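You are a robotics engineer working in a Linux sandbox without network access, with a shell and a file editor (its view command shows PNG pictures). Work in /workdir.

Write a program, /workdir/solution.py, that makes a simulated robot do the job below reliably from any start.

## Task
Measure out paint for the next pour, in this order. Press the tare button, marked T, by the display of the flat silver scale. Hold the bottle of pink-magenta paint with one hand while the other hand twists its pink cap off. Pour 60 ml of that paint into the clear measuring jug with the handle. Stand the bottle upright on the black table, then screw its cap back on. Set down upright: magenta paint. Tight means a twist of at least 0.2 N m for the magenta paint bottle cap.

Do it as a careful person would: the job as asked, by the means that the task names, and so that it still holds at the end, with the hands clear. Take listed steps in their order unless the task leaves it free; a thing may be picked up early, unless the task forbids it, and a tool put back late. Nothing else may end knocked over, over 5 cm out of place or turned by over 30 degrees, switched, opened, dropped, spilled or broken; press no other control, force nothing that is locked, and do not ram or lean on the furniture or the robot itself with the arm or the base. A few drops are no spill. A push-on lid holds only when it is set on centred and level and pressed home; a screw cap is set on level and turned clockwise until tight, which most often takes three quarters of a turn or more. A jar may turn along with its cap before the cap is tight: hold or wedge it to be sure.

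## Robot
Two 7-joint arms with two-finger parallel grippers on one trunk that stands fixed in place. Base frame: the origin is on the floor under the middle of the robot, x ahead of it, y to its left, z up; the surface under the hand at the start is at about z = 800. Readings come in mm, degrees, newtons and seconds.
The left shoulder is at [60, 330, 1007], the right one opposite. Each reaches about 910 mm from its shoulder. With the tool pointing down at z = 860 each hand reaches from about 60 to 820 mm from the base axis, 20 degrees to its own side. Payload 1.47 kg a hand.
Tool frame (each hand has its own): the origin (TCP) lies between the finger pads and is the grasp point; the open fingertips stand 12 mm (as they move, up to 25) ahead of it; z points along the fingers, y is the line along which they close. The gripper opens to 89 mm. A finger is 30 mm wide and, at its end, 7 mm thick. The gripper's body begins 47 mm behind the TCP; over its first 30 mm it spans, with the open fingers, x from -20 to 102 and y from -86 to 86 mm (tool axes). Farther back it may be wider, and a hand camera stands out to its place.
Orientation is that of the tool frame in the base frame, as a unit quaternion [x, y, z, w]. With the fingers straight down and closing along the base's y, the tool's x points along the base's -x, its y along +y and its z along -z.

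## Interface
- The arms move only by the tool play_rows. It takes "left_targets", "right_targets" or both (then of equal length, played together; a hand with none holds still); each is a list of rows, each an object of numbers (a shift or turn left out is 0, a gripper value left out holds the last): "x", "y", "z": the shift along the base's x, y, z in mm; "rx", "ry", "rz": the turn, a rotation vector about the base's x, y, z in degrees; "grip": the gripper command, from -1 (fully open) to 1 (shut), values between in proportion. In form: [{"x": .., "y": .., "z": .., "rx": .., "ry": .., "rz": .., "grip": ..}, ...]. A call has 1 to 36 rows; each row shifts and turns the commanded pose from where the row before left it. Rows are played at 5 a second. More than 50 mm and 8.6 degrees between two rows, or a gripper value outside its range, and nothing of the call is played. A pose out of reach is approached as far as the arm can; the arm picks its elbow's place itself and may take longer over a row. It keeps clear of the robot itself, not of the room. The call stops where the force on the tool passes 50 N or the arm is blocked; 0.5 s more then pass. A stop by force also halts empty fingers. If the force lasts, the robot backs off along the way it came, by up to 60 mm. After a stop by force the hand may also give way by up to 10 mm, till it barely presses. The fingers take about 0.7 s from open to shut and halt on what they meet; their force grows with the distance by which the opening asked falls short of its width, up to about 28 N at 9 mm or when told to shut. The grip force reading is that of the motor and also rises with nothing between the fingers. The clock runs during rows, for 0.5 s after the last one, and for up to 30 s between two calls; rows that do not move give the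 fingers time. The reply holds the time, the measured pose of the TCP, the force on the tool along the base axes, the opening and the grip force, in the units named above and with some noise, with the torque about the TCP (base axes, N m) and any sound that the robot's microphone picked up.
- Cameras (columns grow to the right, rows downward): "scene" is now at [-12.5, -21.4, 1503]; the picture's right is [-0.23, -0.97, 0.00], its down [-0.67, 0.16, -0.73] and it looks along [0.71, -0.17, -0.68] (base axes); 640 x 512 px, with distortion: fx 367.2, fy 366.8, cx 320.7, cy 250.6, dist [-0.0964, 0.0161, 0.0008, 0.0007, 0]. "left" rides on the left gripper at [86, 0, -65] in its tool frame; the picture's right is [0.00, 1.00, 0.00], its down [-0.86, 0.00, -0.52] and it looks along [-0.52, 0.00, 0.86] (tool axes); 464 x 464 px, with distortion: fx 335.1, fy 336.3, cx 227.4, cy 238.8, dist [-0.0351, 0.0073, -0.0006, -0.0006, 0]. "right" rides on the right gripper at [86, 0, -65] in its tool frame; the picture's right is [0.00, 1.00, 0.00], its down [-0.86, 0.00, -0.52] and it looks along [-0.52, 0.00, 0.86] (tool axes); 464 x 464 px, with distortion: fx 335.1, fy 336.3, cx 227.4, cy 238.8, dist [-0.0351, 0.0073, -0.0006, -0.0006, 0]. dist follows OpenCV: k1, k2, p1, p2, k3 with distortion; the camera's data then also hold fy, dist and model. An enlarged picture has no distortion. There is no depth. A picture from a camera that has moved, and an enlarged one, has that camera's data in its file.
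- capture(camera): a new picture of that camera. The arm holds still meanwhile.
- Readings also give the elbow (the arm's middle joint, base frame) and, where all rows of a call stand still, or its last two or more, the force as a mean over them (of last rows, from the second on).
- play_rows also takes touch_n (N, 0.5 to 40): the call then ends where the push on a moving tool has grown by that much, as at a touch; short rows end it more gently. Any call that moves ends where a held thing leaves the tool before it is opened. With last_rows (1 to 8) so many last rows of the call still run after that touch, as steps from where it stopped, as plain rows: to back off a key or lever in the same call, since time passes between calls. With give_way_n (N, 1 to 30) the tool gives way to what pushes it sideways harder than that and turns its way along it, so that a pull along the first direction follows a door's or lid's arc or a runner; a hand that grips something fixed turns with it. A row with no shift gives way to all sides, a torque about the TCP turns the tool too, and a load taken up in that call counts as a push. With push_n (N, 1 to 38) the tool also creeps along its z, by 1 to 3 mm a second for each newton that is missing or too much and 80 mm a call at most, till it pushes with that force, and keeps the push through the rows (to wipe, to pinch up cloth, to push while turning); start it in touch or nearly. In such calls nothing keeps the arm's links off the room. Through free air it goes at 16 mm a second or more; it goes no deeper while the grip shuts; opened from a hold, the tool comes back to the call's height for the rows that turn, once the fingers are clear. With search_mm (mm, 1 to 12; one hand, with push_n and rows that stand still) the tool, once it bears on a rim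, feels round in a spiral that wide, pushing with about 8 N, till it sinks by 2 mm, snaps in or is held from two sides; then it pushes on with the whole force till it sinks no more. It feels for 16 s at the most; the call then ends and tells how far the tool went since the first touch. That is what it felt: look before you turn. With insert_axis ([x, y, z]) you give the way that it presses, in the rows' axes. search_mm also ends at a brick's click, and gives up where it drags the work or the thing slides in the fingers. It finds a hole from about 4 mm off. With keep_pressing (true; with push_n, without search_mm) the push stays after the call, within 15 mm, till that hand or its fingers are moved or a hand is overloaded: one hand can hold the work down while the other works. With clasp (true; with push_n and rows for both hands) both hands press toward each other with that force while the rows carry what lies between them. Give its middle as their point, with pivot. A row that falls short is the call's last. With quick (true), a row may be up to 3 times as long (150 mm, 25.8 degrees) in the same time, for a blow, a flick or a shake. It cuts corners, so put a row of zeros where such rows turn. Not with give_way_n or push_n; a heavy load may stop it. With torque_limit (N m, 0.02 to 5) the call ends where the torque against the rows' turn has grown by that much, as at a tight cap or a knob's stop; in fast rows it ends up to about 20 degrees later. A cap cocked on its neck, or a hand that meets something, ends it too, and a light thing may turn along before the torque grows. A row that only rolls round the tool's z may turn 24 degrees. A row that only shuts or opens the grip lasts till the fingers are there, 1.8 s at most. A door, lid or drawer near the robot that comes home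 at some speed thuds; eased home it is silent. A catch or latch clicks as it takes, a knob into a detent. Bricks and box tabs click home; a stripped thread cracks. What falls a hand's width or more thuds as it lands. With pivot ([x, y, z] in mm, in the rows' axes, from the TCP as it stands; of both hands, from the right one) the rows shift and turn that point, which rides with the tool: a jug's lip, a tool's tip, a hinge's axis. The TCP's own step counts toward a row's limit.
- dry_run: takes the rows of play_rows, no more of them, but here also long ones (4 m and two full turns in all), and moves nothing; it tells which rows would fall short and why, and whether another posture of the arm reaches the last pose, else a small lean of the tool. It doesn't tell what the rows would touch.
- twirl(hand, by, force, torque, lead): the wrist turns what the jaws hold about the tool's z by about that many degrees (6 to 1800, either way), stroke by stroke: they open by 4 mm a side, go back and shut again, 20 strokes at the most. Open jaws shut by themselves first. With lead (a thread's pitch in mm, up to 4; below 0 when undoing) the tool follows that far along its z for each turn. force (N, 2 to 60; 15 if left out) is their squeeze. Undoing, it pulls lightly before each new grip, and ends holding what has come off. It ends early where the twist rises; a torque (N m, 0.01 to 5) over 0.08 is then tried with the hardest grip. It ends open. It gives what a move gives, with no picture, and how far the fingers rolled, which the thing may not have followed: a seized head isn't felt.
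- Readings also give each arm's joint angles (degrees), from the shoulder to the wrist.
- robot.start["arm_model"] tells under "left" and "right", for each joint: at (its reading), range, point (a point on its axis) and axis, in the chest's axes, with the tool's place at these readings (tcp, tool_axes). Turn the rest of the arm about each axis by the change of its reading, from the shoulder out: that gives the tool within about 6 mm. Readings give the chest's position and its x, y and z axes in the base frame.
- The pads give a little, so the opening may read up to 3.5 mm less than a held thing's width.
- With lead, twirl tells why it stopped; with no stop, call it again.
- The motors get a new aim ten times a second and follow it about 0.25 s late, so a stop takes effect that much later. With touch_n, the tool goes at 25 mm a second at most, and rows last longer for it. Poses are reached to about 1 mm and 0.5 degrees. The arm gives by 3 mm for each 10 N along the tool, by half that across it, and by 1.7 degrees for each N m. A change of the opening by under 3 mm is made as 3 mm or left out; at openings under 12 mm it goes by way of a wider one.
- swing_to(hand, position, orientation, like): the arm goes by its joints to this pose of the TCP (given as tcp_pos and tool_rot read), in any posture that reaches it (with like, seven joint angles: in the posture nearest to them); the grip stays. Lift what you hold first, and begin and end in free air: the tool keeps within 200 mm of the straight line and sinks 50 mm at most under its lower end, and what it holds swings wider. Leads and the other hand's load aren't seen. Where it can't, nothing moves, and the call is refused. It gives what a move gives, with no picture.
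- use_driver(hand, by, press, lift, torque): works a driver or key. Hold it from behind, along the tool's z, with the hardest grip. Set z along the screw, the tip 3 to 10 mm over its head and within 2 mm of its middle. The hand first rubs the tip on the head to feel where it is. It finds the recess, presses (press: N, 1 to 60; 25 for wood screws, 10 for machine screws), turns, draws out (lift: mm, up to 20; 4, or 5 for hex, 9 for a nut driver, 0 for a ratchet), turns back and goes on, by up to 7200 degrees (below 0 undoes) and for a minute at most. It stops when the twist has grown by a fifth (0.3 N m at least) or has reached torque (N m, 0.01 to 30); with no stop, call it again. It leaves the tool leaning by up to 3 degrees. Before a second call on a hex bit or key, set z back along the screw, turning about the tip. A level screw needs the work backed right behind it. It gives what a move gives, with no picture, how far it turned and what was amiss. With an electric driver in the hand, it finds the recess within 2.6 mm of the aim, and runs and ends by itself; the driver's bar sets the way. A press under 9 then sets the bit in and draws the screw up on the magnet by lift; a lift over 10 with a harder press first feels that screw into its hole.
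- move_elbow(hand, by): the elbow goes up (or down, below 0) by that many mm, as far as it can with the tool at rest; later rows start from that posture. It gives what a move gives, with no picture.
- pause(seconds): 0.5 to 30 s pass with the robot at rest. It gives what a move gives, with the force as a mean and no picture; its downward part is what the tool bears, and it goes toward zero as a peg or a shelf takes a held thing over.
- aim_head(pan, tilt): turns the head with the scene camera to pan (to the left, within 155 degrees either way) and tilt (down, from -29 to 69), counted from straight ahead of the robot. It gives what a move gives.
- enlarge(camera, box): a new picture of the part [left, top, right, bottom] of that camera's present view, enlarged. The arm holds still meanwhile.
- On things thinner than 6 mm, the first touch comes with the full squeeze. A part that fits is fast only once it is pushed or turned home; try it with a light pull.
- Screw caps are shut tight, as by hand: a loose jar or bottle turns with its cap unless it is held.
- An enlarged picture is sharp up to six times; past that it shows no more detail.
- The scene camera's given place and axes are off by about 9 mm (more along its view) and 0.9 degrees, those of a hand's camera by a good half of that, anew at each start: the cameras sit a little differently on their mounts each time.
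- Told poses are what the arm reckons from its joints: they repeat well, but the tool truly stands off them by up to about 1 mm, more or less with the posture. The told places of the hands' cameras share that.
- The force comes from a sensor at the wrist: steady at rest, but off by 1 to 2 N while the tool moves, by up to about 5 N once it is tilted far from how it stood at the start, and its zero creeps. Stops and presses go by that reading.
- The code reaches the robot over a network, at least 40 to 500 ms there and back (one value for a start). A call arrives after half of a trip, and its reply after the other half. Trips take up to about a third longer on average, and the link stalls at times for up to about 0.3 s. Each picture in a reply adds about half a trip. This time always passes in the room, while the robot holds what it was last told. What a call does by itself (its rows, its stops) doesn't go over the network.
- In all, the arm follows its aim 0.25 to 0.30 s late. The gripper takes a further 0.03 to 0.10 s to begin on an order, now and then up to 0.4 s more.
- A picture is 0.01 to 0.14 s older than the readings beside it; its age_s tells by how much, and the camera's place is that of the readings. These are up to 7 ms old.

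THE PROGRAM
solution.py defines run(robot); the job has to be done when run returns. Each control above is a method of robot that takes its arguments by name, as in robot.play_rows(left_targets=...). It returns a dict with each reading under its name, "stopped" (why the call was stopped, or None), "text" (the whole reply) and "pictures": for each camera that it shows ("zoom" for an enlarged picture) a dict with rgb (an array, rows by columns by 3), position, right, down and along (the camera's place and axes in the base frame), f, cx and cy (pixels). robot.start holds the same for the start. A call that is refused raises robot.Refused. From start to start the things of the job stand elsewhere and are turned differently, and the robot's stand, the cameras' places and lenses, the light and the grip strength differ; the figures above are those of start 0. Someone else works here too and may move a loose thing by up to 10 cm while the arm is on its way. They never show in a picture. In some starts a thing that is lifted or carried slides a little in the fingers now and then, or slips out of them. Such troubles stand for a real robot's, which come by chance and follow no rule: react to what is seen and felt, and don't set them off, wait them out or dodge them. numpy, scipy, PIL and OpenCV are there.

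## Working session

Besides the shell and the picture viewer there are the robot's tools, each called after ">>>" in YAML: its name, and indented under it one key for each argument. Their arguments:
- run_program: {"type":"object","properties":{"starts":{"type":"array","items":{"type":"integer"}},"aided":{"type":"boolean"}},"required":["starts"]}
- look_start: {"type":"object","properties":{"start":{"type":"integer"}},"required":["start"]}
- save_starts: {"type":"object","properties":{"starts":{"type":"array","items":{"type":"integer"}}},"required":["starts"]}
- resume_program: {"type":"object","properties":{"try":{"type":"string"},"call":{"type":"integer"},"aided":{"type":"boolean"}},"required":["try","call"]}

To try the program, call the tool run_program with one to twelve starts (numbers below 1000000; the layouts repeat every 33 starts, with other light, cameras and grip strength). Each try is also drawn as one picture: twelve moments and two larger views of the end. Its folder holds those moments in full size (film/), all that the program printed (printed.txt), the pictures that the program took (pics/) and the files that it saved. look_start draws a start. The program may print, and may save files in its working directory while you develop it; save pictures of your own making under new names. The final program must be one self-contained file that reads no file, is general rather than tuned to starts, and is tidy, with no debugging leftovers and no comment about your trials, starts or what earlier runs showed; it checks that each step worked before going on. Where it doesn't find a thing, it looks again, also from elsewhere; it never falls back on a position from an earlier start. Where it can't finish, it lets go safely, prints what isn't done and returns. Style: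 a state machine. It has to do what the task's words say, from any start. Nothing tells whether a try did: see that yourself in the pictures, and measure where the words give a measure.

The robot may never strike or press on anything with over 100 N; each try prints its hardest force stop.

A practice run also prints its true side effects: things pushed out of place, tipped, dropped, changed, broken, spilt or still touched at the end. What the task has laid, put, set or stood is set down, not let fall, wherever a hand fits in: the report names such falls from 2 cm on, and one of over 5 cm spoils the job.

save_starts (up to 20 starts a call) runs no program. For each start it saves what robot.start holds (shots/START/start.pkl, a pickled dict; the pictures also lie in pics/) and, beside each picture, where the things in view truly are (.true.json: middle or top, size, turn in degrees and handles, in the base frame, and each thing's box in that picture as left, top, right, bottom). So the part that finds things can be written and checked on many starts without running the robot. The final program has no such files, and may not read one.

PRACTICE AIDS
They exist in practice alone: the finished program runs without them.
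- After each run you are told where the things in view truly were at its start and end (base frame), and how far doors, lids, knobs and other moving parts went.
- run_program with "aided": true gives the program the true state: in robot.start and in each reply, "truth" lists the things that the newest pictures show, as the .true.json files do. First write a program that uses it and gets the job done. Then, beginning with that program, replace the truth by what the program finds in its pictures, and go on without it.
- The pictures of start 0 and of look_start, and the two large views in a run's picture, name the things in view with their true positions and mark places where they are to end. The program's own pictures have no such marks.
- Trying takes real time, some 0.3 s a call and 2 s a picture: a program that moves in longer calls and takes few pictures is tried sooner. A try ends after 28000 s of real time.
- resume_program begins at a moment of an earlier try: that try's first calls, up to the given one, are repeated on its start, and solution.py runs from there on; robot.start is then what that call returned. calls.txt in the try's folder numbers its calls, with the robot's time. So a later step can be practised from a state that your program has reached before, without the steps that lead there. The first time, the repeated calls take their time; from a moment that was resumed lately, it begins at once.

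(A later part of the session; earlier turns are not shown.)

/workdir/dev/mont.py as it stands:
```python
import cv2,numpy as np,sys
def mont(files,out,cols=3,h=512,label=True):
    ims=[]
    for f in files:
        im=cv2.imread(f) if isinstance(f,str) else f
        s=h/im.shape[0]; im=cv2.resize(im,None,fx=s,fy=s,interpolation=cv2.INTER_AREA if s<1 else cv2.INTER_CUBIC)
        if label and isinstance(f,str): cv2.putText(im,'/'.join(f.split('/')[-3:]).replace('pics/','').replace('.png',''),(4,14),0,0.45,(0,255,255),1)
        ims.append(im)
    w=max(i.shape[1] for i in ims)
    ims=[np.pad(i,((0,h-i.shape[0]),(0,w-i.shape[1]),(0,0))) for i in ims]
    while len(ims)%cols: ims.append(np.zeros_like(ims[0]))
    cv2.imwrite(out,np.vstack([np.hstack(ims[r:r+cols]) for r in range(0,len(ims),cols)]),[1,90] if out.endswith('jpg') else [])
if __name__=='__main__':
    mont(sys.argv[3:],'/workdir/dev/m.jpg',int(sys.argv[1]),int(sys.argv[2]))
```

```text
truly, at the start (base frame, mm): scale tare button middle [394.0, -535.0, 819.0], slid to -0.0 (shut 0.0, open 2.0); magenta paint bottle middle [408.0, -60.0, 867.0], turned -75.0 degrees; measuring jug middle [498.0, -495.0, 890.0], turned -90.0 degrees; painting table middle [700.0, 350.0, 400.0], turned -90.0 degrees; magenta paint bottle cap middle [408.0, -60.0, 931.0], turned -75.0 degrees; aqua stirring stick middle [541.0, 12.0, 853.0], turned -107.0 degrees; aqua paint cup middle [545.0, 23.0, 840.0], turned -90.0 degrees
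truly, at the end (base frame, mm): scale tare button middle [394.0, -535.0, 819.0], slid to -0.0 (shut 0.0, open 2.0); magenta paint bottle middle [408.0, -60.0, 867.0], turned -75.0 degrees; measuring jug middle [498.0, -495.0, 890.0], turned -90.0 degrees; painting table middle [700.0, 350.0, 400.0], turned -90.0 degrees; magenta paint bottle cap middle [408.0, -60.0, 931.0], turned -75.0 degrees; aqua stirring stick middle [541.0, 12.0, 853.0], turned -107.0 degrees; aqua paint cup middle [545.0, 23.0, 840.0], turned -90.0 degrees; blue stirring stick middle [629.0, 67.0, 856.0], turned -35.0 degrees; blue paint cup middle [612.0, 74.0, 840.0], turned -90.0 degrees; painting spatula middle [581.0, 172.0, 810.0], turned -169.0 degrees; teal stirring stick middle [695.0, 23.0, 853.0], turned -77.0 degrees; teal paint cup middle [693.0, 34.0, 840.0], turned -90.0 degrees; plastic paint spreader middle [670.0, -180.0, 804.0], turned -20.0 degrees; pale blue stirring stick middle [689.0, 117.0, 853.0], turned -66.0 degrees; pale blue paint cup middle [684.0, 127.0, 840.0], turned -90.0 degrees; white stirring stick middle [764.0, 72.0, 857.0], turned -165.0 degrees
truly, parts that move: scale tare button slides from 0 (shut) to 2 (open) mm: -0 at the start, -0 to -0 on the way, -0 at the end
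[1] move t=2.2 stop=None p=[329.0, 300.5, 1199.9] rv=[ 0.  1. -0. -0.] F=[-0.2, -0.1, 0.1] M=[0.01, -0.03, 0.0] w=88.8 gf=0.0 q=[29.3, -34.3, -12.9, 107.4, -7.4, 106.2, -163.4] el=[-42.1, 400.1, 1278.0]
[2] move t=4.2 stop=None p=[330.1, -440.5, 1119.7] rv=[-0.  1.  0.  0.] F=[-0.1, -0.2, 0.0] M=[0.05, 0.0, -0.01] w=88.8 gf=0.0 q=[66.8, -65.6, -38.9, 118.2, -39.2, 115.3, -151.1] el=[-8.1, -573.1, 1165.2]
TRUTH [394.0, -535.0, 821.0] [498.0, -495.0, 890.0] [408.0, -60.0, 867.0]
[8] move t=7.7 stop=None p=[379.6, -538.6, 929.6] rv=[-0.13  0.99  0.01  0.07] F=[-0.3, -0.5, -0.1] M=[0.07, -0.05, 0.01] w=0.0 gf=22.9 q=[61.2, -93.1, -62.1, 135.8, -71.8, 103.3, -175.4] el=[-41.1, -609.9, 1016.0]
[10] move t=9.2 stop=None p=[358.8, -544.2, 1078.8] rv=[-0.13  0.99  0.01  0.07] F=[0.1, -0.6, 0.0] M=[0.09, -0.01, 0.02] w=88.8 gf=0.1 q=[67.9, -81.5, -44.3, 118.2, -57.2, 115.7, -175.5] el=[-13.3, -606.9, 1087.9]
[11] move t=12.3 stop=None p=[409.4, -60.8, 1098.9] rv=[-0.09  1.   -0.    0.  ] F=[0.0, -0.4, 0.1] M=[0.05, -0.02, 0.01] w=88.8 gf=0.1 q=[119.1, -23.8, -65.7, 102.0, -21.8, 88.4, -133.7] el=[150.0, -393.1, 1284.0]
TRUTH2 [408.0, -60.0, 867.0]
[13] move t=13.6 stop=None p=[407.1, -59.7, 1010.0] rv=[-0.09  1.    0.   -0.  ] F=[-0.1, -0.1, 0.1] M=[0.01, -0.01, 0.0] w=88.8 gf=0.1 q=[118.2, -25.9, -69.1, 116.5, -24.7, 74.7, -131.8] el=[156.0, -405.1, 1279.0]
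TRUTH2 [408.0, -60.0, 867.0]
[15] move t=16.7 stop=None p=[408.2, -60.1, 1010.4] rv=[0.64 0.77 0.   0.  ] F=[-0.2, -0.1, -0.3] M=[0.03, -0.03, 0.0] w=88.8 gf=0.1 q=[99.9, -13.8, -57.0, 117.3, -12.3, 70.6, -52.1] el=[111.1, -364.0, 1298.0]
TRUTH2 [408.0, -60.0, 867.0]

start 32: the program ran to its end; ended at 16 s after 16 calls; force stops 0; side effects: none; picture: runs/010_start32/film.png
truly, at the start (base frame, mm): scale tare button middle [394.0, -535.0, 819.0], slid to -0.0 (shut 0.0, open 2.0); magenta paint bottle middle [572.0, -214.0, 867.0], turned -97.0 degrees; measuring jug middle [498.0, -495.0, 890.0], turned -90.0 degrees; painting table middle [700.0, 350.0, 400.0], turned -90.0 degrees; aqua stirring stick middle [541.0, 12.0, 853.0], turned -107.0 degrees; magenta paint bottle cap middle [572.0, -214.0, 931.0], turned -97.0 degrees; aqua paint cup middle [545.0, 23.0, 840.0], turned -90.0 degrees; blue stirring stick middle [629.0, 67.0, 856.0], turned -35.0 degrees; blue paint cup middle [612.0, 74.0, 840.0], turned -90.0 degrees; painting spatula middle [581.0, 172.0, 810.0], turned -169.0 degrees; teal stirring stick middle [695.0, 23.0, 853.0], turned -77.0 degrees
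truly, at the end (base frame, mm): scale tare button middle [394.0, -535.0, 819.0], slid to -0.0 (shut 0.0, open 2.0); magenta paint bottle middle [572.0, -214.0, 867.0], turned -97.0 degrees; measuring jug middle [498.0, -495.0, 890.0], turned -90.0 degrees; painting table middle [700.0, 350.0, 400.0], turned -90.0 degrees; magenta paint bottle cap middle [572.0, -214.0, 931.0], turned -97.0 degrees; plastic paint spreader middle [670.0, -180.0, 804.0], turned -20.0 degrees; aqua stirring stick middle [541.0, 12.0, 853.0], turned -107.0 degrees; sponge middle [696.0, -370.0, 816.0]; aqua paint cup middle [545.0, 23.0, 840.0], turned -90.0 degrees; torch igniter middle [860.0, -254.0, 955.0], slid to -0.0 (shut 0.0, open 5.0); teal stirring stick middle [695.0, 23.0, 853.0], turned -77.0 degrees; butane torch middle [860.0, -231.0, 875.0], turned -90.0 degrees; blue stirring stick middle [629.0, 67.0, 856.0], turned -35.0 degrees; teal paint cup middle [693.0, 34.0, 840.0], turned -90.0 degrees; blue paint cup middle [612.0, 74.0, 840.0], turned -90.0 degrees; scale middle [480.0, -480.0, 809.0], turned -90.0 degrees
truly, parts that move: scale tare button slides from 0 (shut) to 2 (open) mm: -0 at the start, -0 to -0 on the way, -0 at the end; torch gas knob turns from 0 (shut) to 90 (open) degrees: 0 at the start, 0 to 0 on the way, 0 at the end; torch igniter slides from 0 (shut) to 5 (open) mm: -0 at the start, -0 to -0 on the way, -0 at the end
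[1] move t=2.4 stop=None p=[329.7, 299.9, 1200.0] rv=[-0.  1.  0.  0.] F=[-0.5, -0.5, -0.3] M=[0.09, -0.08, 0.01] w=88.8 gf=0.1 q=[23.4, -33.6, -9.5, 107.5, -5.5, 105.6, -166.0] el=[-46.1, 385.1, 1279.8]
[2] move t=4.3 stop=None p=[329.4, -439.8, 1119.4] rv=[0. 1. 0. 0.] F=[0.0, 0.3, 0.0] M=[-0.05, 0.0, 0.0] w=88.8 gf=0.0 q=[59.4, -60.6, -38.7, 119.3, -35.6, 110.6, -156.2] el=[-32.0, -548.9, 1185.9]
TRUTH [394.0, -535.0, 821.0] [498.0, -495.0, 890.0] [572.0, -214.0, 867.0]
[8] move t=7.8 stop=None p=[379.9, -538.8, 929.3] rv=[-0.13  0.99  0.01  0.07] F=[-0.3, 0.3, 0.2] M=[-0.04, -0.03, -0.01] w=0.0 gf=22.9 q=[61.3, -93.5, -62.0, 136.0, -72.3, 103.6, -175.3] el=[-40.1, -610.2, 1014.0]
[10] move t=9.4 stop=None p=[359.0, -544.3, 1079.1] rv=[-0.13  0.99  0.01  0.07] F=[-0.1, 0.3, 0.1] M=[-0.03, -0.02, -0.01] w=88.8 gf=0.0 q=[68.3, -81.7, -44.4, 117.9, -57.1, 116.0, -175.2] el=[-11.1, -608.1, 1085.9]
[11] move t=12.0 stop=None p=[571.8, -214.9, 1100.5] rv=[-0.09  1.   -0.   -0.  ] F=[-0.1, -0.1, -0.1] M=[0.0, -0.03, -0.01] w=88.8 gf=0.1 q=[135.0, -46.7, -81.1, 78.7, -47.8, 104.4, -147.3] el=[244.0, -440.1, 1213.9]
TRUTH2 [572.0, -214.0, 867.0]
[13] move t=13.3 stop=None p=[572.0, -213.7, 1009.1] rv=[-0.09  1.    0.    0.  ] F=[-0.3, 0.4, 0.1] M=[-0.04, -0.04, 0.0] w=88.8 gf=0.2 q=[128.3, -52.5, -82.5, 95.2, -52.1, 92.5, -143.1] el=[241.9, -477.0, 1191.3]
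TRUTH2 [572.0, -214.0, 867.0]
[15] move t=16.4 stop=None p=[572.2, -214.8, 1009.7] rv=[ 0.65  0.76 -0.   -0.  ] F=[-0.1, 0.1, 0.0] M=[-0.01, -0.01, 0.0] w=88.8 gf=0.0 q=[127.6, -37.4, -93.6, 96.2, -37.6, 83.0, -61.2] el=[212.0, -441.1, 1238.0]
TRUTH2 [572.0, -214.0, 867.0]
```

```bash
cd /workdir; ls runs/010_start1/pics/*.png | xargs -n1 basename | tr '\n' ' '; F=""; for s in 2 6 10 14 29; do F="$F $(ls runs/010_start$s/pics/*.png | grep -v 000_ | sed -n '1p;2p;3p;5p;7p')"; done; python3 dev/mont.py 5 320 $F
```

```text
000_left.png 000_right.png 000_scene.png 005_scene.png 006_zoom.png 007_zoom.png 008_right.png 010_right.png 014_right.png 016_right.png 019_right.png 
```

View /workdir/dev/m.jpg

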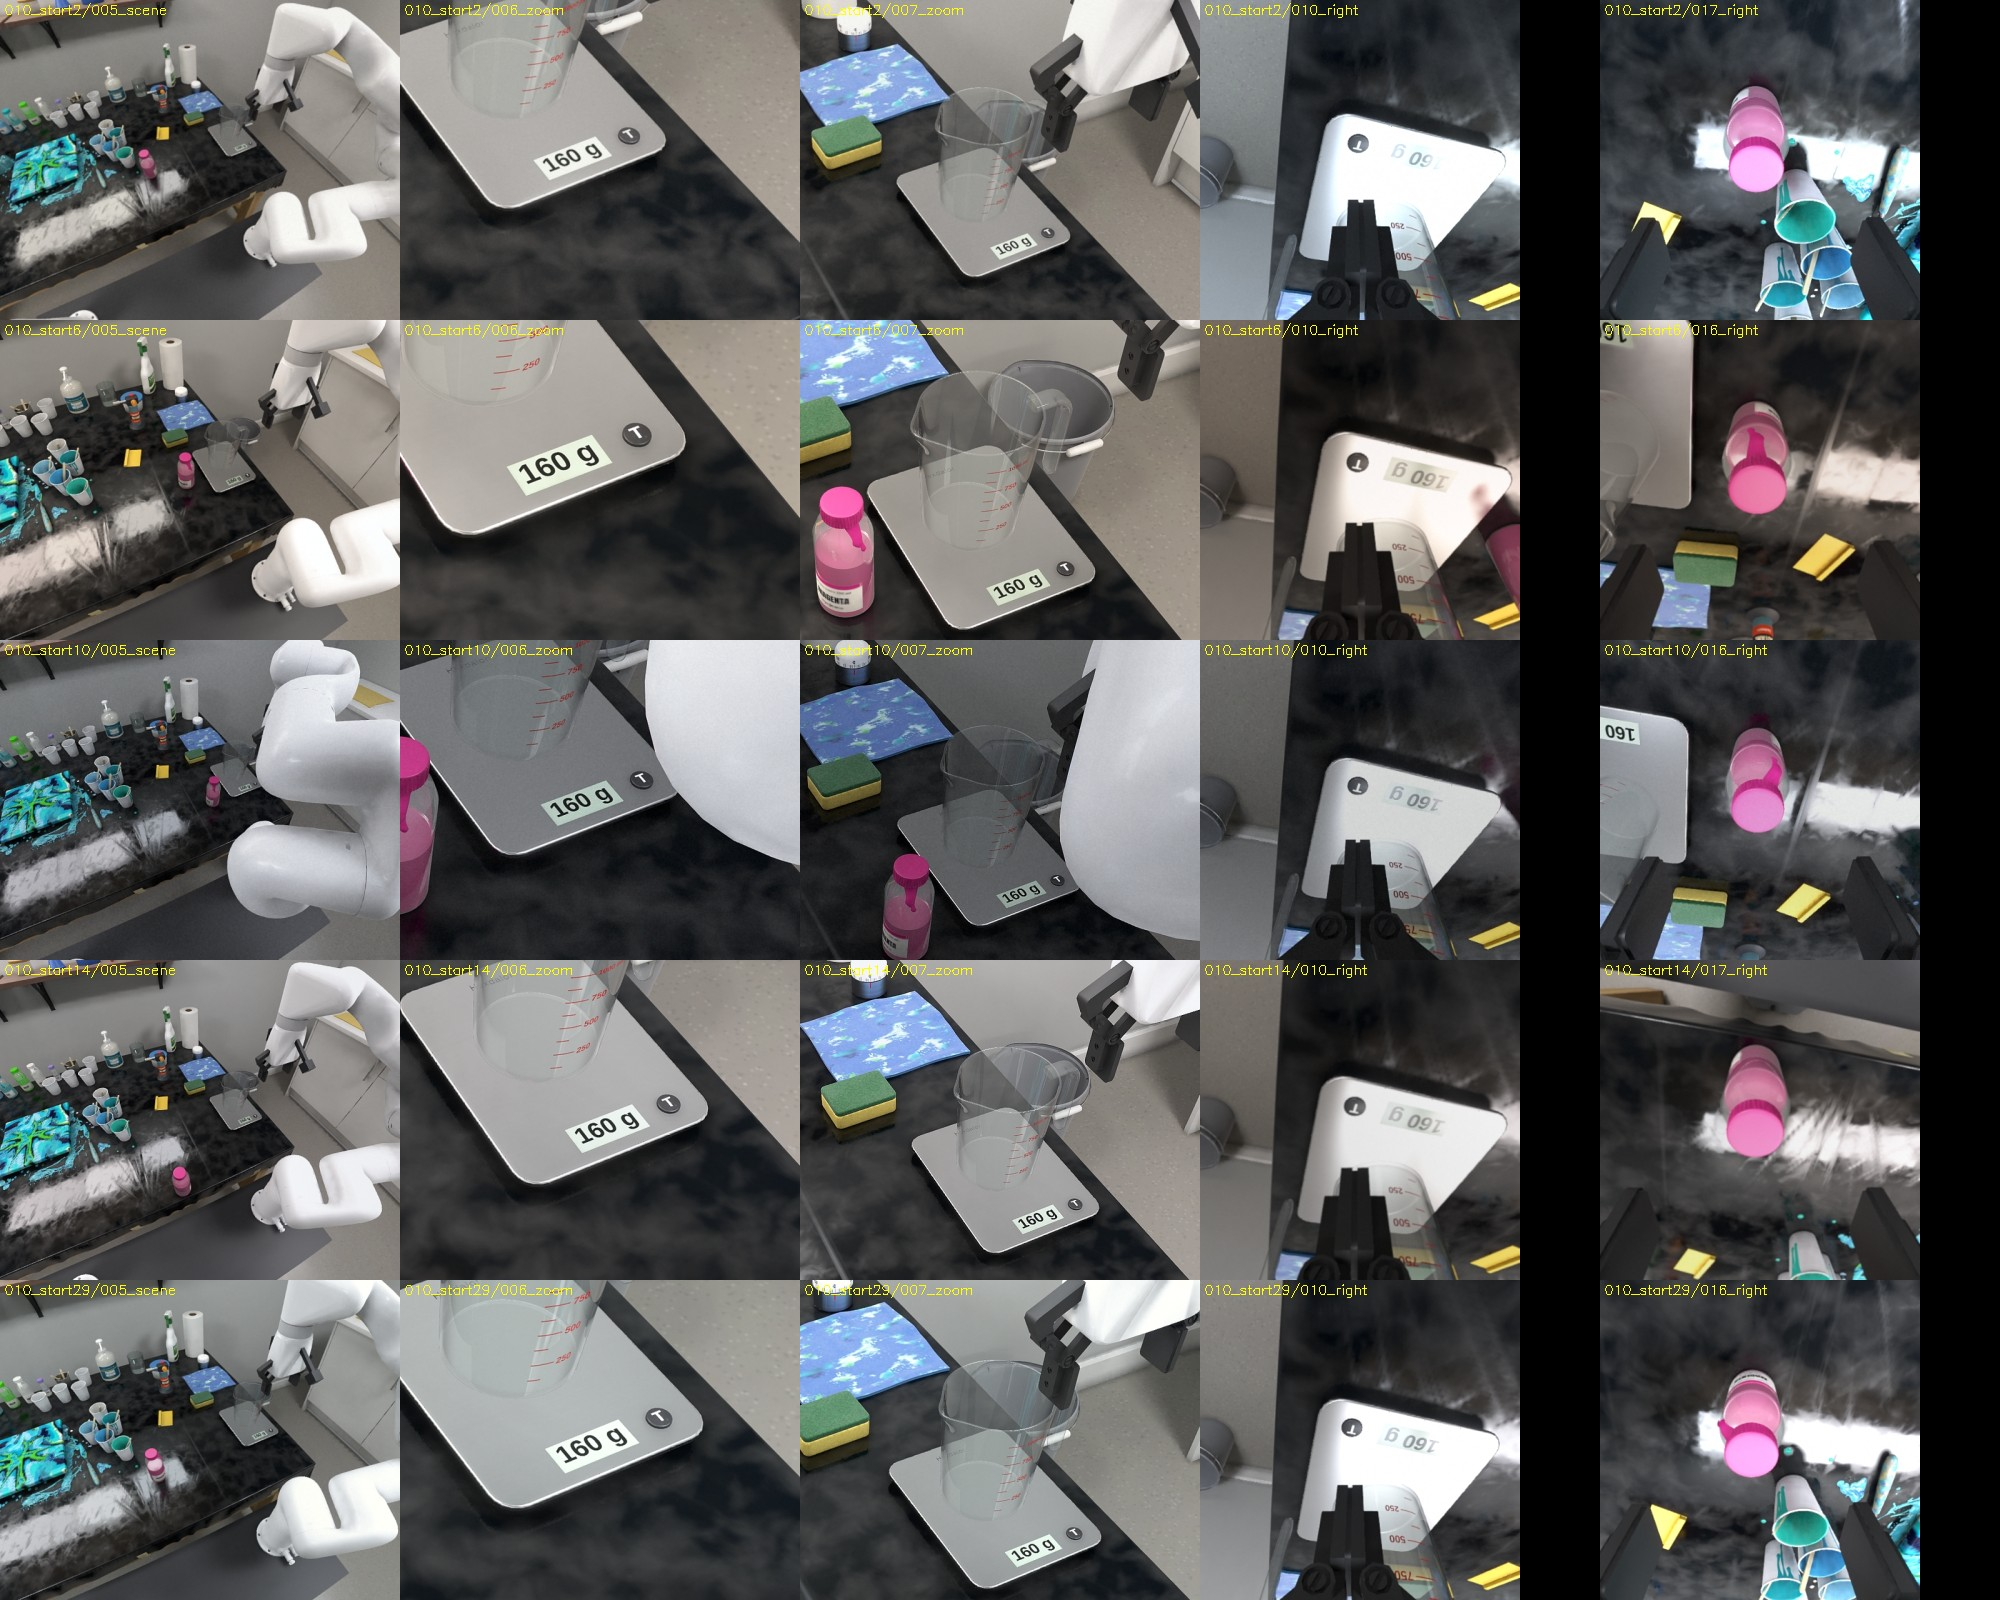

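```bash
cd /workdir; ls; ls dev runs; cat dev/lib.py dev/util.py
```

```text
dev
pics
runs
shots
solution.py
start0
dev:
e1.py
e2.py
e3.py
e4.py
e5.py
e6.py
grid.py
k2.py
kin.py
lib.py
m.jpg
m2.jpg
mont.py
sheet0.jpg
sheet1.jpg
sheet2.jpg
summ.py
t1.py
t2.py
util.py

runs:
003_start0
004_start0
005_start0
006_start0
007_start0
008_start0
009_start0
010_start1
010_start10
010_start11
010_start14
010_start2
010_start22
010_start26
010_start29
010_start3
010_start32
010_start6
010_start8
import numpy as np, cv2, pickle, time
from scipy.spatial.transform import Rotation as Ro
np.set_printoptions(precision=2,suppress=True,linewidth=160)
def side(yaw,pitch=0,roll=0):
    z=np.array([np.cos(np.radians(yaw)),np.sin(np.radians(yaw)),0]); x=np.array([0,0,1.]); R=np.c_[x,np.cross(z,x),z]
    return R@Ro.from_euler('z',roll,degrees=True).as_matrix()@Ro.from_euler('y',-pitch,degrees=True).as_matrix()
def down(yaw=0,lean=0):
    return Ro.from_euler('z',yaw,degrees=True).as_matrix()@Ro.from_euler('y',-lean,degrees=True).as_matrix()@np.diag([-1.,1,-1])
def grip_for(w): return float(np.clip(1-2*w/89.0,-1,1))
class B:
    def __init__(s,robot):
        s.r=robot; s.s=dict(robot.start); s.n=0
    def call(s,name,**k):
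        r=getattr(s.r,name)(**k); s.n+=1
        s.s.update(r); s.last=r
        return r
    def pos(s,h): return np.array(s.s[h+'_tcp_pos'],float)
    def rot(s,h): return Ro.from_quat(s.s[h+'_tool_rot']).as_matrix()
    def show(s,h,tag=''):
        r=s.s
        print(f"[{s.n}] {tag} t={r['t']} stop={r['stopped']} p={r[h+'_tcp_pos']} rv={Ro.from_quat(r[h+'_tool_rot']).as_quat()} F={r[h+'_ft_force']} M={r[h+'_moment']} w={r[h+'_gripper_width']} gf={r[h+'_grasp_force']} q={r[h+'_joint angles']} el={r[h+'_elbow']}")
        known=('t:','left_','right_','chest','head pan','left joints','right joints')
        ex=[l for l in s.last['text'].split('\n') if not l.startswith(known)]
        if ex: print('     ',ex)
    def rows(s,h,p=None,R=None,mm=40,deg=8,grip=None):
        p0,R0=s.pos(h),s.rot(h)
        d=np.zeros(3) if p is None else np.array(p,float)-p0
        w=np.zeros(3) if R is None else np.degrees(Ro.from_matrix(R@R0.T).as_rotvec())
        n=int(max(1,np.ceil(np.linalg.norm(d)/mm),np.ceil(np.linalg.norm(w)/deg)))
        row=dict(zip(('x','y','z','rx','ry','rz'),map(float,np.r_[d,w]/n)))
        if grip is not None: row['grip']=grip
        return [dict(row) for _ in range(n)]
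    def play(s,h,rows,**k):
        for i in range(0,len(rows),36):
            r=s.call('play_rows',**{h+'_targets':rows[i:i+36]},**k)
            if r['stopped']: break
        return r
    def move(s,h,p=None,R=None,mm=40,deg=8,grip=None,tag='move',**k):
        r=s.play(h,s.rows(h,p,R,mm,deg,grip),**k); s.show(h,tag); return r
    def grip(s,h,g):
        r=s.play(h,[{'grip':g}]); s.show(h,'grip'); return r
    def swing(s,h,p,R,like=None):
        k={} if like is None else {'like':[float(v) for v in like]}
        r=s.call('swing_to',hand=h,position=[float(v) for v in p],orientation=[float(v) for v in Ro.from_matrix(R).as_quat()],**k); s.show(h,'swing'); return r
    def cap(s,c): return s.call('capture',camera=c)['pictures'][c]
    def zoom(s,c,box): return s.call('enlarge',camera=c,box=[float(v) for v in box])['pictures']['zoom']
    def zoom_at(s,c,P,half):
        pic=s.cap(c); u,v=project(pic,P); z=(np.array(P)-pic['position'])@pic['along']; h=half*pic['f']/z
        H,W=pic['rgb'].shape[:2]
        return s.zoom(c,[max(0,u-h*W/H),max(0,v-h),min(W,u+h*W/H),min(H,v+h)])
    def truth(s,name):
        for t in s.s.get('truth',[]):
            if t['name']==name: return t
def project(pic,P):
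    P=np.array(P,float); d=P-pic['position']; z=d@pic['along']; x=d@pic['right']/z; y=d@pic['down']/z
    if 'dist' in pic:
        k1,k2,p1,p2,k3=pic['dist']; r2=x*x+y*y; g=1+k1*r2+k2*r2**2+k3*r2**3
        x,y=x*g+2*p1*x*y+p2*(r2+2*x*x), y*g+p1*(r2+2*y*y)+2*p2*x*y
    return np.stack([pic['f']*x+pic['cx'],pic.get('fy',pic['f'])*y+pic['cy']],-1)
import sys; sys.path.insert(0,'/workdir/dev')
from lib import *; from mont import mont
import glob,json
def load(f):
    d=json.load(open(f[:-4]+'.json')); d={k:(np.array(v) if isinstance(v,list) else v) for k,v in d.items()}
    d['rgb']=cv2.cvtColor(cv2.imread(f),cv2.COLOR_BGR2RGB); return d
def ortho(pic,c,w,h,res):
    u=(np.arange(int(w*res))-w*res/2+.5)/res; v=(np.arange(int(h*res))-h*res/2+.5)/res
    U,V=np.meshgrid(u,v); P=np.stack([c[0]-V,c[1]-U,np.full_like(U,c[2])],-1)
    m=project(pic,P).astype(np.float32)
    return cv2.remap(pic['rgb'],m[...,0],m[...,1],cv2.INTER_LINEAR)
def bgr(a): return np.ascontiguousarray(a[...,::-1])
```

```bash
cd /workdir; for f in e2 e3 e4 e5 e6; do echo "#### $f"; cat dev/$f.py; done; cat dev/t2.py; cat dev/mont.py; cat dev/kin.py
```

```text
#### e2
def run(robot):
    b=B(robot)
    T=np.array(b.truth('scale tare button')['handles'][0]); J=np.array(b.truth('measuring jug')['centre']); Bo=np.array(b.truth('magenta paint bottle')['centre'])
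    b.move('left',(330,300,1200),down(0))
    R=down(10,12); tip=R@np.array([11,0,25])
    b.move('right',T-tip-R[:,2]*220,R,grip=-1); b.cap('right')
    b.move('right',T-tip-R[:,2]*60,R); b.cap('right')
    b.grip('right',1); b.cap('right')
    b.move('right',T-tip+[0,0,12],R); b.cap('right')
    r=b.play('right',[{'z':-2}]*9,touch_n=8); b.show('right','press')
    b.zoom_at('scene',T+[0,40,0],90); b.cap('right')
    b.move('right',T-tip-R[:,2]*220,R); b.zoom_at('scene',T+[0,40,0],90)
    R=down(0)
    b.move('right',[Bo[0],Bo[1],1080],R,grip=-1); b.cap('right')
    b.move('right',[Bo[0],Bo[1],1000],R); b.cap('right')
    b.move('right',[Bo[0],Bo[1],949],R,mm=20); b.cap('right')
    b.grip('right',1); b.cap('right'); b.zoom_at('scene',Bo+[0,0,40],100)
    b.move('right',[Bo[0],Bo[1],961],R,mm=6); b.call('pause',seconds=1); print(b.s['right_mean force'])
    W=J+[-130,470,0]
    b.move('right',[W[0],W[1],961],R,mm=25)
    r=b.play('right',[{'z':-2}]*9,touch_n=3); b.show('right','set')
    b.grip('right',-1); b.cap('right')
    b.move('right',[W[0],W[1],1080],R); b.cap('right')
    R=side(100)
    b.swing('right',np.array([W[0],W[1],1040])-R[:,2]*50,R,like=[19,0,0,140,95,85,-140]); b.cap('scene'); b.cap('right')
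    b.move('right',np.array([W[0],W[1],940])-R[:,2]*50,R); b.cap('right')
    b.move('right',np.array([W[0],W[1],858])-R[:,2]*50,R,mm=20); b.cap('right')
    b.move('right',np.array([W[0],W[1],858])-R[:,2]*2,R,mm=15); b.cap('right')
    b.grip('right',1); b.cap('right'); b.cap('scene')
    R=down(0)
    b.move('left',[W[0],W[1],1050],R); b.cap('left')
    b.move('left',[W[0],W[1],949],R,mm=20,grip=grip_for(60)); b.cap('left'); b.cap('right'); b.cap('scene')
#### e3
def run(robot):
    b=B(robot); b.last=robot.start
    p=b.pos('left')
    b.move('left',[368,25,949],down(-80))
    b.cap('right')
    b.grip('left',1); b.cap('right'); b.cap('left')
    r=b.call('twirl',hand='left',by=-720,lead=-3,force=30); b.show('left','twirl'); print(r['text'])
    b.cap('right'); b.cap('left'); b.cap('scene')
    print(b.truth('magenta paint bottle cap'),b.truth('magenta paint bottle'))
    b.play('left',[{'z':2}]*10,touch_n=5); b.show('left','up')
    b.cap('right'); b.cap('left'); b.cap('scene')
    print(b.truth('magenta paint bottle cap'),b.truth('magenta paint bottle'))
#### e4
def run(robot):
    b=B(robot); b.last=robot.start
    b.move('left',b.pos('left')+[0,0,30]); b.move('left',b.pos('left')+[0,170,0])
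    J=np.array([498,-445,963.]); LIP=np.array([77,15,2.]); yaw=95
    def pose(th):
        R=side(yaw,0,th); h=np.interp(th,[0,30,45,60,70,80,90,120],[155,135,100,72,62,54,45,40])
        lip=J+[-10,0,h]
        return lip-R@LIP,R
    b.move('right',b.pos('right')+[0,0,15],mm=8); b.call('pause',seconds=1); print(b.s['right_mean force']); b.cap('right')
    p,R=pose(0)
    b.move('right',[368,23,p[2]],R,mm=25); b.cap('right')
    b.move('right',[400,-560,p[2]],R,mm=30); b.cap('right')
    b.move('right',p,R,mm=30); b.cap('right'); b.cap('scene')
    pic=b.last['pictures']['scene']; u,v=project(pic,[394,-445,819]); box=[u-50,v-50,u+50,v+30]
    for th in (15,30,45,55):
        b.move('right',*pose(th),mm=15,deg=4)
    b.cap('right'); b.cap('scene')
    for th in range(58,100,3):
        b.move('right',*pose(th),mm=15,deg=3,tag=f'th {th}')
        b.zoom('scene',box); print('  t',b.s['t'])
        b.call('pause',seconds=2)
        b.zoom('scene',box); print('  t',b.s['t'],b.s['right_mean force'])
        b.cap('right')
    b.cap('scene')
#### e5
def run(robot):
    b=B(robot); b.last=robot.start
    J=np.array([498,-445,963.]); LIP=np.array([77,15,2.]); yaw=95
    def pose(th):
        R=side(yaw,0,th); h=np.interp(th,[0,30,45,60,70,80,90,120],[155,135,100,72,62,54,45,40])
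        lip=J+[-10,0,h]
        return lip-R@LIP,R
    pic=b.cap('scene'); u,v=project(pic,[394,-445,819]); box=[u-50,v-50,u+50,v+30]
    b.zoom('scene',box)
    b.move('right',*pose(75),mm=15,deg=6)
    for k in range(3):
        b.zoom('scene',box); print(b.s['t']); b.call('pause',seconds=1)
    for th in (55,30,0): b.move('right',*pose(th),mm=15,deg=5)
    b.cap('right')
    b.zoom('scene',box)
    R=side(100)
    b.move('right',[368,23,1040],R,mm=30)
    b.move('right',[368,23,868],R,mm=25)
    b.play('right',[{'z':-2}]*9,touch_n=3); b.show('right','set')
    b.grip('right',-1); b.cap('right')
    b.move('right',np.array([368,23,858])-R[:,2]*60,R,mm=15)
    b.call('pause',seconds=5)
    for dz in (0,-30):
        pic=b.zoom_at('right',[368,25,840],50) if dz==0 else b.zoom_at('scene',[368,25,860],80)
        pickle.dump(pic,open(f'after{dz}.pkl','wb'))
    pickle.dump(b.cap('right'),open('after_full.pkl','wb'))
    pickle.dump(b.zoom_at('scene',[480,-445,830],80),open('jug.pkl','wb'))
    b.move('right',np.array([368,23,1060])-R[:,2]*60,R)
    b.swing('right',[330,-445,930],down(0,20),like=[60,-80,-50,130,-60,100,-160])
    pickle.dump(b.zoom_at('right',[470,-445,835],60),open('jug2.pkl','wb'))
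#### e6
def run(robot):
    b=B(robot)
    T=np.array(b.truth('scale tare button')['handles'][0]); J=np.array(b.truth('measuring jug')['centre'])
    b.move('left',(330,300,1200),down(0))
    b.move('right',(330,-440,1120),down(0))
    b.call('aim_head',pan=-25,tilt=50)
    b.cap('scene'); Bo=np.array(b.truth('magenta paint bottle')['centre'])
    print('TRUTH',T.tolist(),J.tolist(),Bo.tolist())
    pic=b.last['pictures']['scene']
    def z(P,h):
        u,v=project(pic,P); b.zoom('scene',[u-h*1.25,v-h,u+h*1.25,v+h])
    z(T+[0,40,0],43); z(J,70)
    b.cap('right')
    R=down(15,8)
    b.move('right',T-R[:,2]*110,R,grip=1); b.cap('right')
    b.move('right',T-R[:,2]*260,R,grip=-1)
    b.move('right',[Bo[0],Bo[1],1100],down(10)); b.cap('right'); print('TRUTH2',b.truth('magenta paint bottle')['centre'])
    b.move('right',[Bo[0],Bo[1],1010],down(10)); b.cap('right'); print('TRUTH2',b.truth('magenta paint bottle')['centre'])
    b.move('right',[Bo[0],Bo[1],1010],down(-80)); b.cap('right'); print('TRUTH2',b.truth('magenta paint bottle')['centre'])
from util import *
fs=sorted(glob.glob('/workdir/runs/008_start0/pics/*zoom.png'))[-12:]+['/workdir/runs/003_start0/pics/001_zoom.png','/workdir/runs/009_start0/pics/185_zoom.png','/workdir/runs/009_start0/pics/183_zoom.png']
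txt='0 19 26 44 50 67 74 90 97 112 118 129 160 132 130'.split()
acc={}
for f,t in zip(fs,txt):
    o=ortho(load(f),[387.5,-438,818],56,21,6).mean(2).astype(np.float32)
    o=cv2.warpAffine(o,cv2.getRotationMatrix2D((168,63),-1,1),o.shape[::-1],borderMode=cv2.BORDER_REPLICATE)
    ink=(o<110).astype(np.uint8)
    n,l,st,_=cv2.connectedComponentsWithStats(ink)
    bs=sorted([s for s in st[1:] if s[4]>400],key=lambda s:s[0])
    print(t,[(np.round(b[:4]/6,1)).tolist() for b in bs])
    if len(bs)!=len(t)+1: continue
    for b,c in zip(bs,t+'g'):
        acc.setdefault(c,[]).append(cv2.resize(ink[b[1]:b[1]+b[3],b[0]:b[0]+b[2]].astype(np.float32),(9,14),interpolation=cv2.INTER_AREA))
for r in range(14):
    print(' '.join(''.join('#' if v>0.66 else '+' if v>0.33 else '.' for v in np.mean(acc[c],0)[r]) for c in '0123456789g'))
import cv2,numpy as np,sys
def mont(files,out,cols=3,h=512,label=True):
    ims=[]
    for f in files:
        im=cv2.imread(f) if isinstance(f,str) else f
        s=h/im.shape[0]; im=cv2.resize(im,None,fx=s,fy=s,interpolation=cv2.INTER_AREA if s<1 else cv2.INTER_CUBIC)
        if label and isinstance(f,str): cv2.putText(im,'/'.join(f.split('/')[-3:]).replace('pics/','').replace('.png',''),(4,14),0,0.45,(0,255,255),1)
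        ims.append(im)
    w=max(i.shape[1] for i in ims)
    ims=[np.pad(i,((0,h-i.shape[0]),(0,w-i.shape[1]),(0,0))) for i in ims]
    while len(ims)%cols: ims.append(np.zeros_like(ims[0]))
    cv2.imwrite(out,np.vstack([np.hstack(ims[r:r+cols]) for r in range(0,len(ims),cols)]),[1,90] if out.endswith('jpg') else [])
if __name__=='__main__':
    mont(sys.argv[3:],'/workdir/dev/m.jpg',int(sys.argv[1]),int(sys.argv[2]))
import pickle,numpy as np
from scipy.spatial.transform import Rotation as Ro
from scipy.optimize import least_squares
S=pickle.load(open('/workdir/shots/0/start.pkl','rb'))
M=S['arm_model']; CH=np.array([0,0,1007.])
def fk(side,q):
    m=M[side]; R=np.eye(3); t=np.zeros(3); pts=[]; axs=[]
    for i in range(7):
        a=np.array(m['axis'][i]); a/=np.linalg.norm(a); p=np.array(m['point'][i])
        pts.append(R@p+t+CH); axs.append(R@a)
        Ri=Ro.from_rotvec(a*np.radians(q[i]-m['at'][i])).as_matrix()
        t=R@(p-Ri@p)+t; R=R@Ri
    return R@np.array(m['tcp'])+t+CH, R@np.array(m['tool_axes']).T, np.array(pts), np.array(axs)
def ik(side,p,R,q0,w=0.02):
    rg=np.array(M[side]['range'])
    def f(q):
        P,Rr,_,_=fk(side,q)
        return np.r_[P-p,Ro.from_matrix(Rr@R.T).as_rotvec()*300,w*(q-q0)]
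    r=least_squares(f,np.clip(q0,rg[:,0]+.1,rg[:,1]-.1),bounds=(rg[:,0],rg[:,1]))
    return r.x,np.linalg.norm(r.fun[:6])
def side(yaw,pitch=0,roll=0):
    z=np.array([np.cos(np.radians(yaw)),np.sin(np.radians(yaw)),0]); x=np.array([0,0,1.]); R=np.c_[x,np.cross(z,x),z]
    return R@Ro.from_euler('z',roll,degrees=True).as_matrix()@Ro.from_euler('y',-pitch,degrees=True).as_matrix()
def down(yaw=0):
    return Ro.from_euler('z',yaw,degrees=True).as_matrix()@np.diag([-1.,1,-1])
if __name__=='__main__':
    np.set_printoptions(precision=0,suppress=True,linewidth=160)
    print(fk('right',[74.1,-36.9,-26.9,99.5,-17.3,113.3,-134.9])[0])
    rng=np.random.default_rng(0); rg=np.array(M['right']['range'])
    for p,yaw in [((380,30,860),90),((400,0,860),70)]:
        print(p,yaw); sols=[]
        for k in range(60):
            q,e=ik('right',np.array(p,float),side(yaw),rng.uniform(rg[:,0],rg[:,1]),0.002)
            if e<0.5:
                _,_,pts,_=fk('right',q)
                if pts[3][2]>1000 and pts[4][2]>870: sols.append((q,pts))
        for q,pts in sorted(sols,key=lambda s:s[1][3][1]): print(q,'elbow',pts[3],'wrist',pts[4],'margin',np.minimum(q-rg[:,0],rg[:,1]-q).min().round())
```

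```bash
cd /workdir; ls runs/010_start29/pics runs/010_start29; python3 dev/mont.py 4 420 runs/010_start29/pics/*.png; cat runs/010_start29/printed.txt | head -30
```

```text
runs/010_start29:
calls.txt
film
film.png
pics
printed.txt
solution.py

runs/010_start29/pics:
000_left.json
000_left.png
000_right.json
000_right.png
000_scene.json
000_scene.png
005_scene.json
005_scene.png
006_zoom.json
006_zoom.png
007_zoom.json
007_zoom.png
008_right.json
008_right.png
010_right.json
010_right.png
014_right.json
014_right.png
016_right.json
016_right.png
018_right.json
018_right.png
[1] move t=2.2 stop=None p=[329.0, 300.5, 1199.9] rv=[ 0.  1. -0. -0.] F=[-0.2, -0.1, 0.1] M=[0.01, -0.03, 0.0] w=88.8 gf=0.0 q=[29.3, -34.3, -12.9, 107.4, -7.4, 106.2, -163.4] el=[-42.1, 400.1, 1278.0]
[2] move t=4.2 stop=None p=[330.1, -440.5, 1119.7] rv=[-0.  1.  0.  0.] F=[-0.1, -0.2, 0.0] M=[0.05, 0.0, -0.01] w=88.8 gf=0.0 q=[66.8, -65.6, -38.9, 118.2, -39.2, 115.3, -151.1] el=[-8.1, -573.1, 1165.2]
TRUTH [394.0, -535.0, 821.0] [498.0, -495.0, 890.0] [408.0, -60.0, 867.0]
[8] move t=7.7 stop=None p=[379.6, -538.6, 929.6] rv=[-0.13  0.99  0.01  0.07] F=[-0.3, -0.5, -0.1] M=[0.07, -0.05, 0.01] w=0.0 gf=22.9 q=[61.2, -93.1, -62.1, 135.8, -71.8, 103.3, -175.4] el=[-41.1, -609.9, 1016.0]
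[10] move t=9.2 stop=None p=[358.8, -544.2, 1078.8] rv=[-0.13  0.99  0.01  0.07] F=[0.1, -0.6, 0.0] M=[0.09, -0.01, 0.02] w=88.8 gf=0.1 q=[67.9, -81.5, -44.3, 118.2, -57.2, 115.7, -175.5] el=[-13.3, -606.9, 1087.9]
[11] move t=12.3 stop=None p=[409.4, -60.8, 1098.9] rv=[-0.09  1.   -0.    0.  ] F=[0.0, -0.4, 0.1] M=[0.05, -0.02, 0.01] w=88.8 gf=0.1 q=[119.1, -23.8, -65.7, 102.0, -21.8, 88.4, -133.7] el=[150.0, -393.1, 1284.0]
TRUTH2 [408.0, -60.0, 867.0]
[13] move t=13.6 stop=None p=[407.1, -59.7, 1010.0] rv=[-0.09  1.    0.   -0.  ] F=[-0.1, -0.1, 0.1] M=[0.01, -0.01, 0.0] w=88.8 gf=0.1 q=[118.2, -25.9, -69.1, 116.5, -24.7, 74.7, -131.8] el=[156.0, -405.1, 1279.0]
TRUTH2 [408.0, -60.0, 867.0]
[15] move t=16.7 stop=None p=[408.2, -60.1, 1010.4] rv=[0.64 0.77 0.   0.  ] F=[-0.2, -0.1, -0.3] M=[0.03, -0.03, 0.0] w=88.8 gf=0.1 q=[99.9, -13.8, -57.0, 117.3, -12.3, 70.6, -52.1] el=[111.1, -364.0, 1298.0]
TRUTH2 [408.0, -60.0, 867.0]
```

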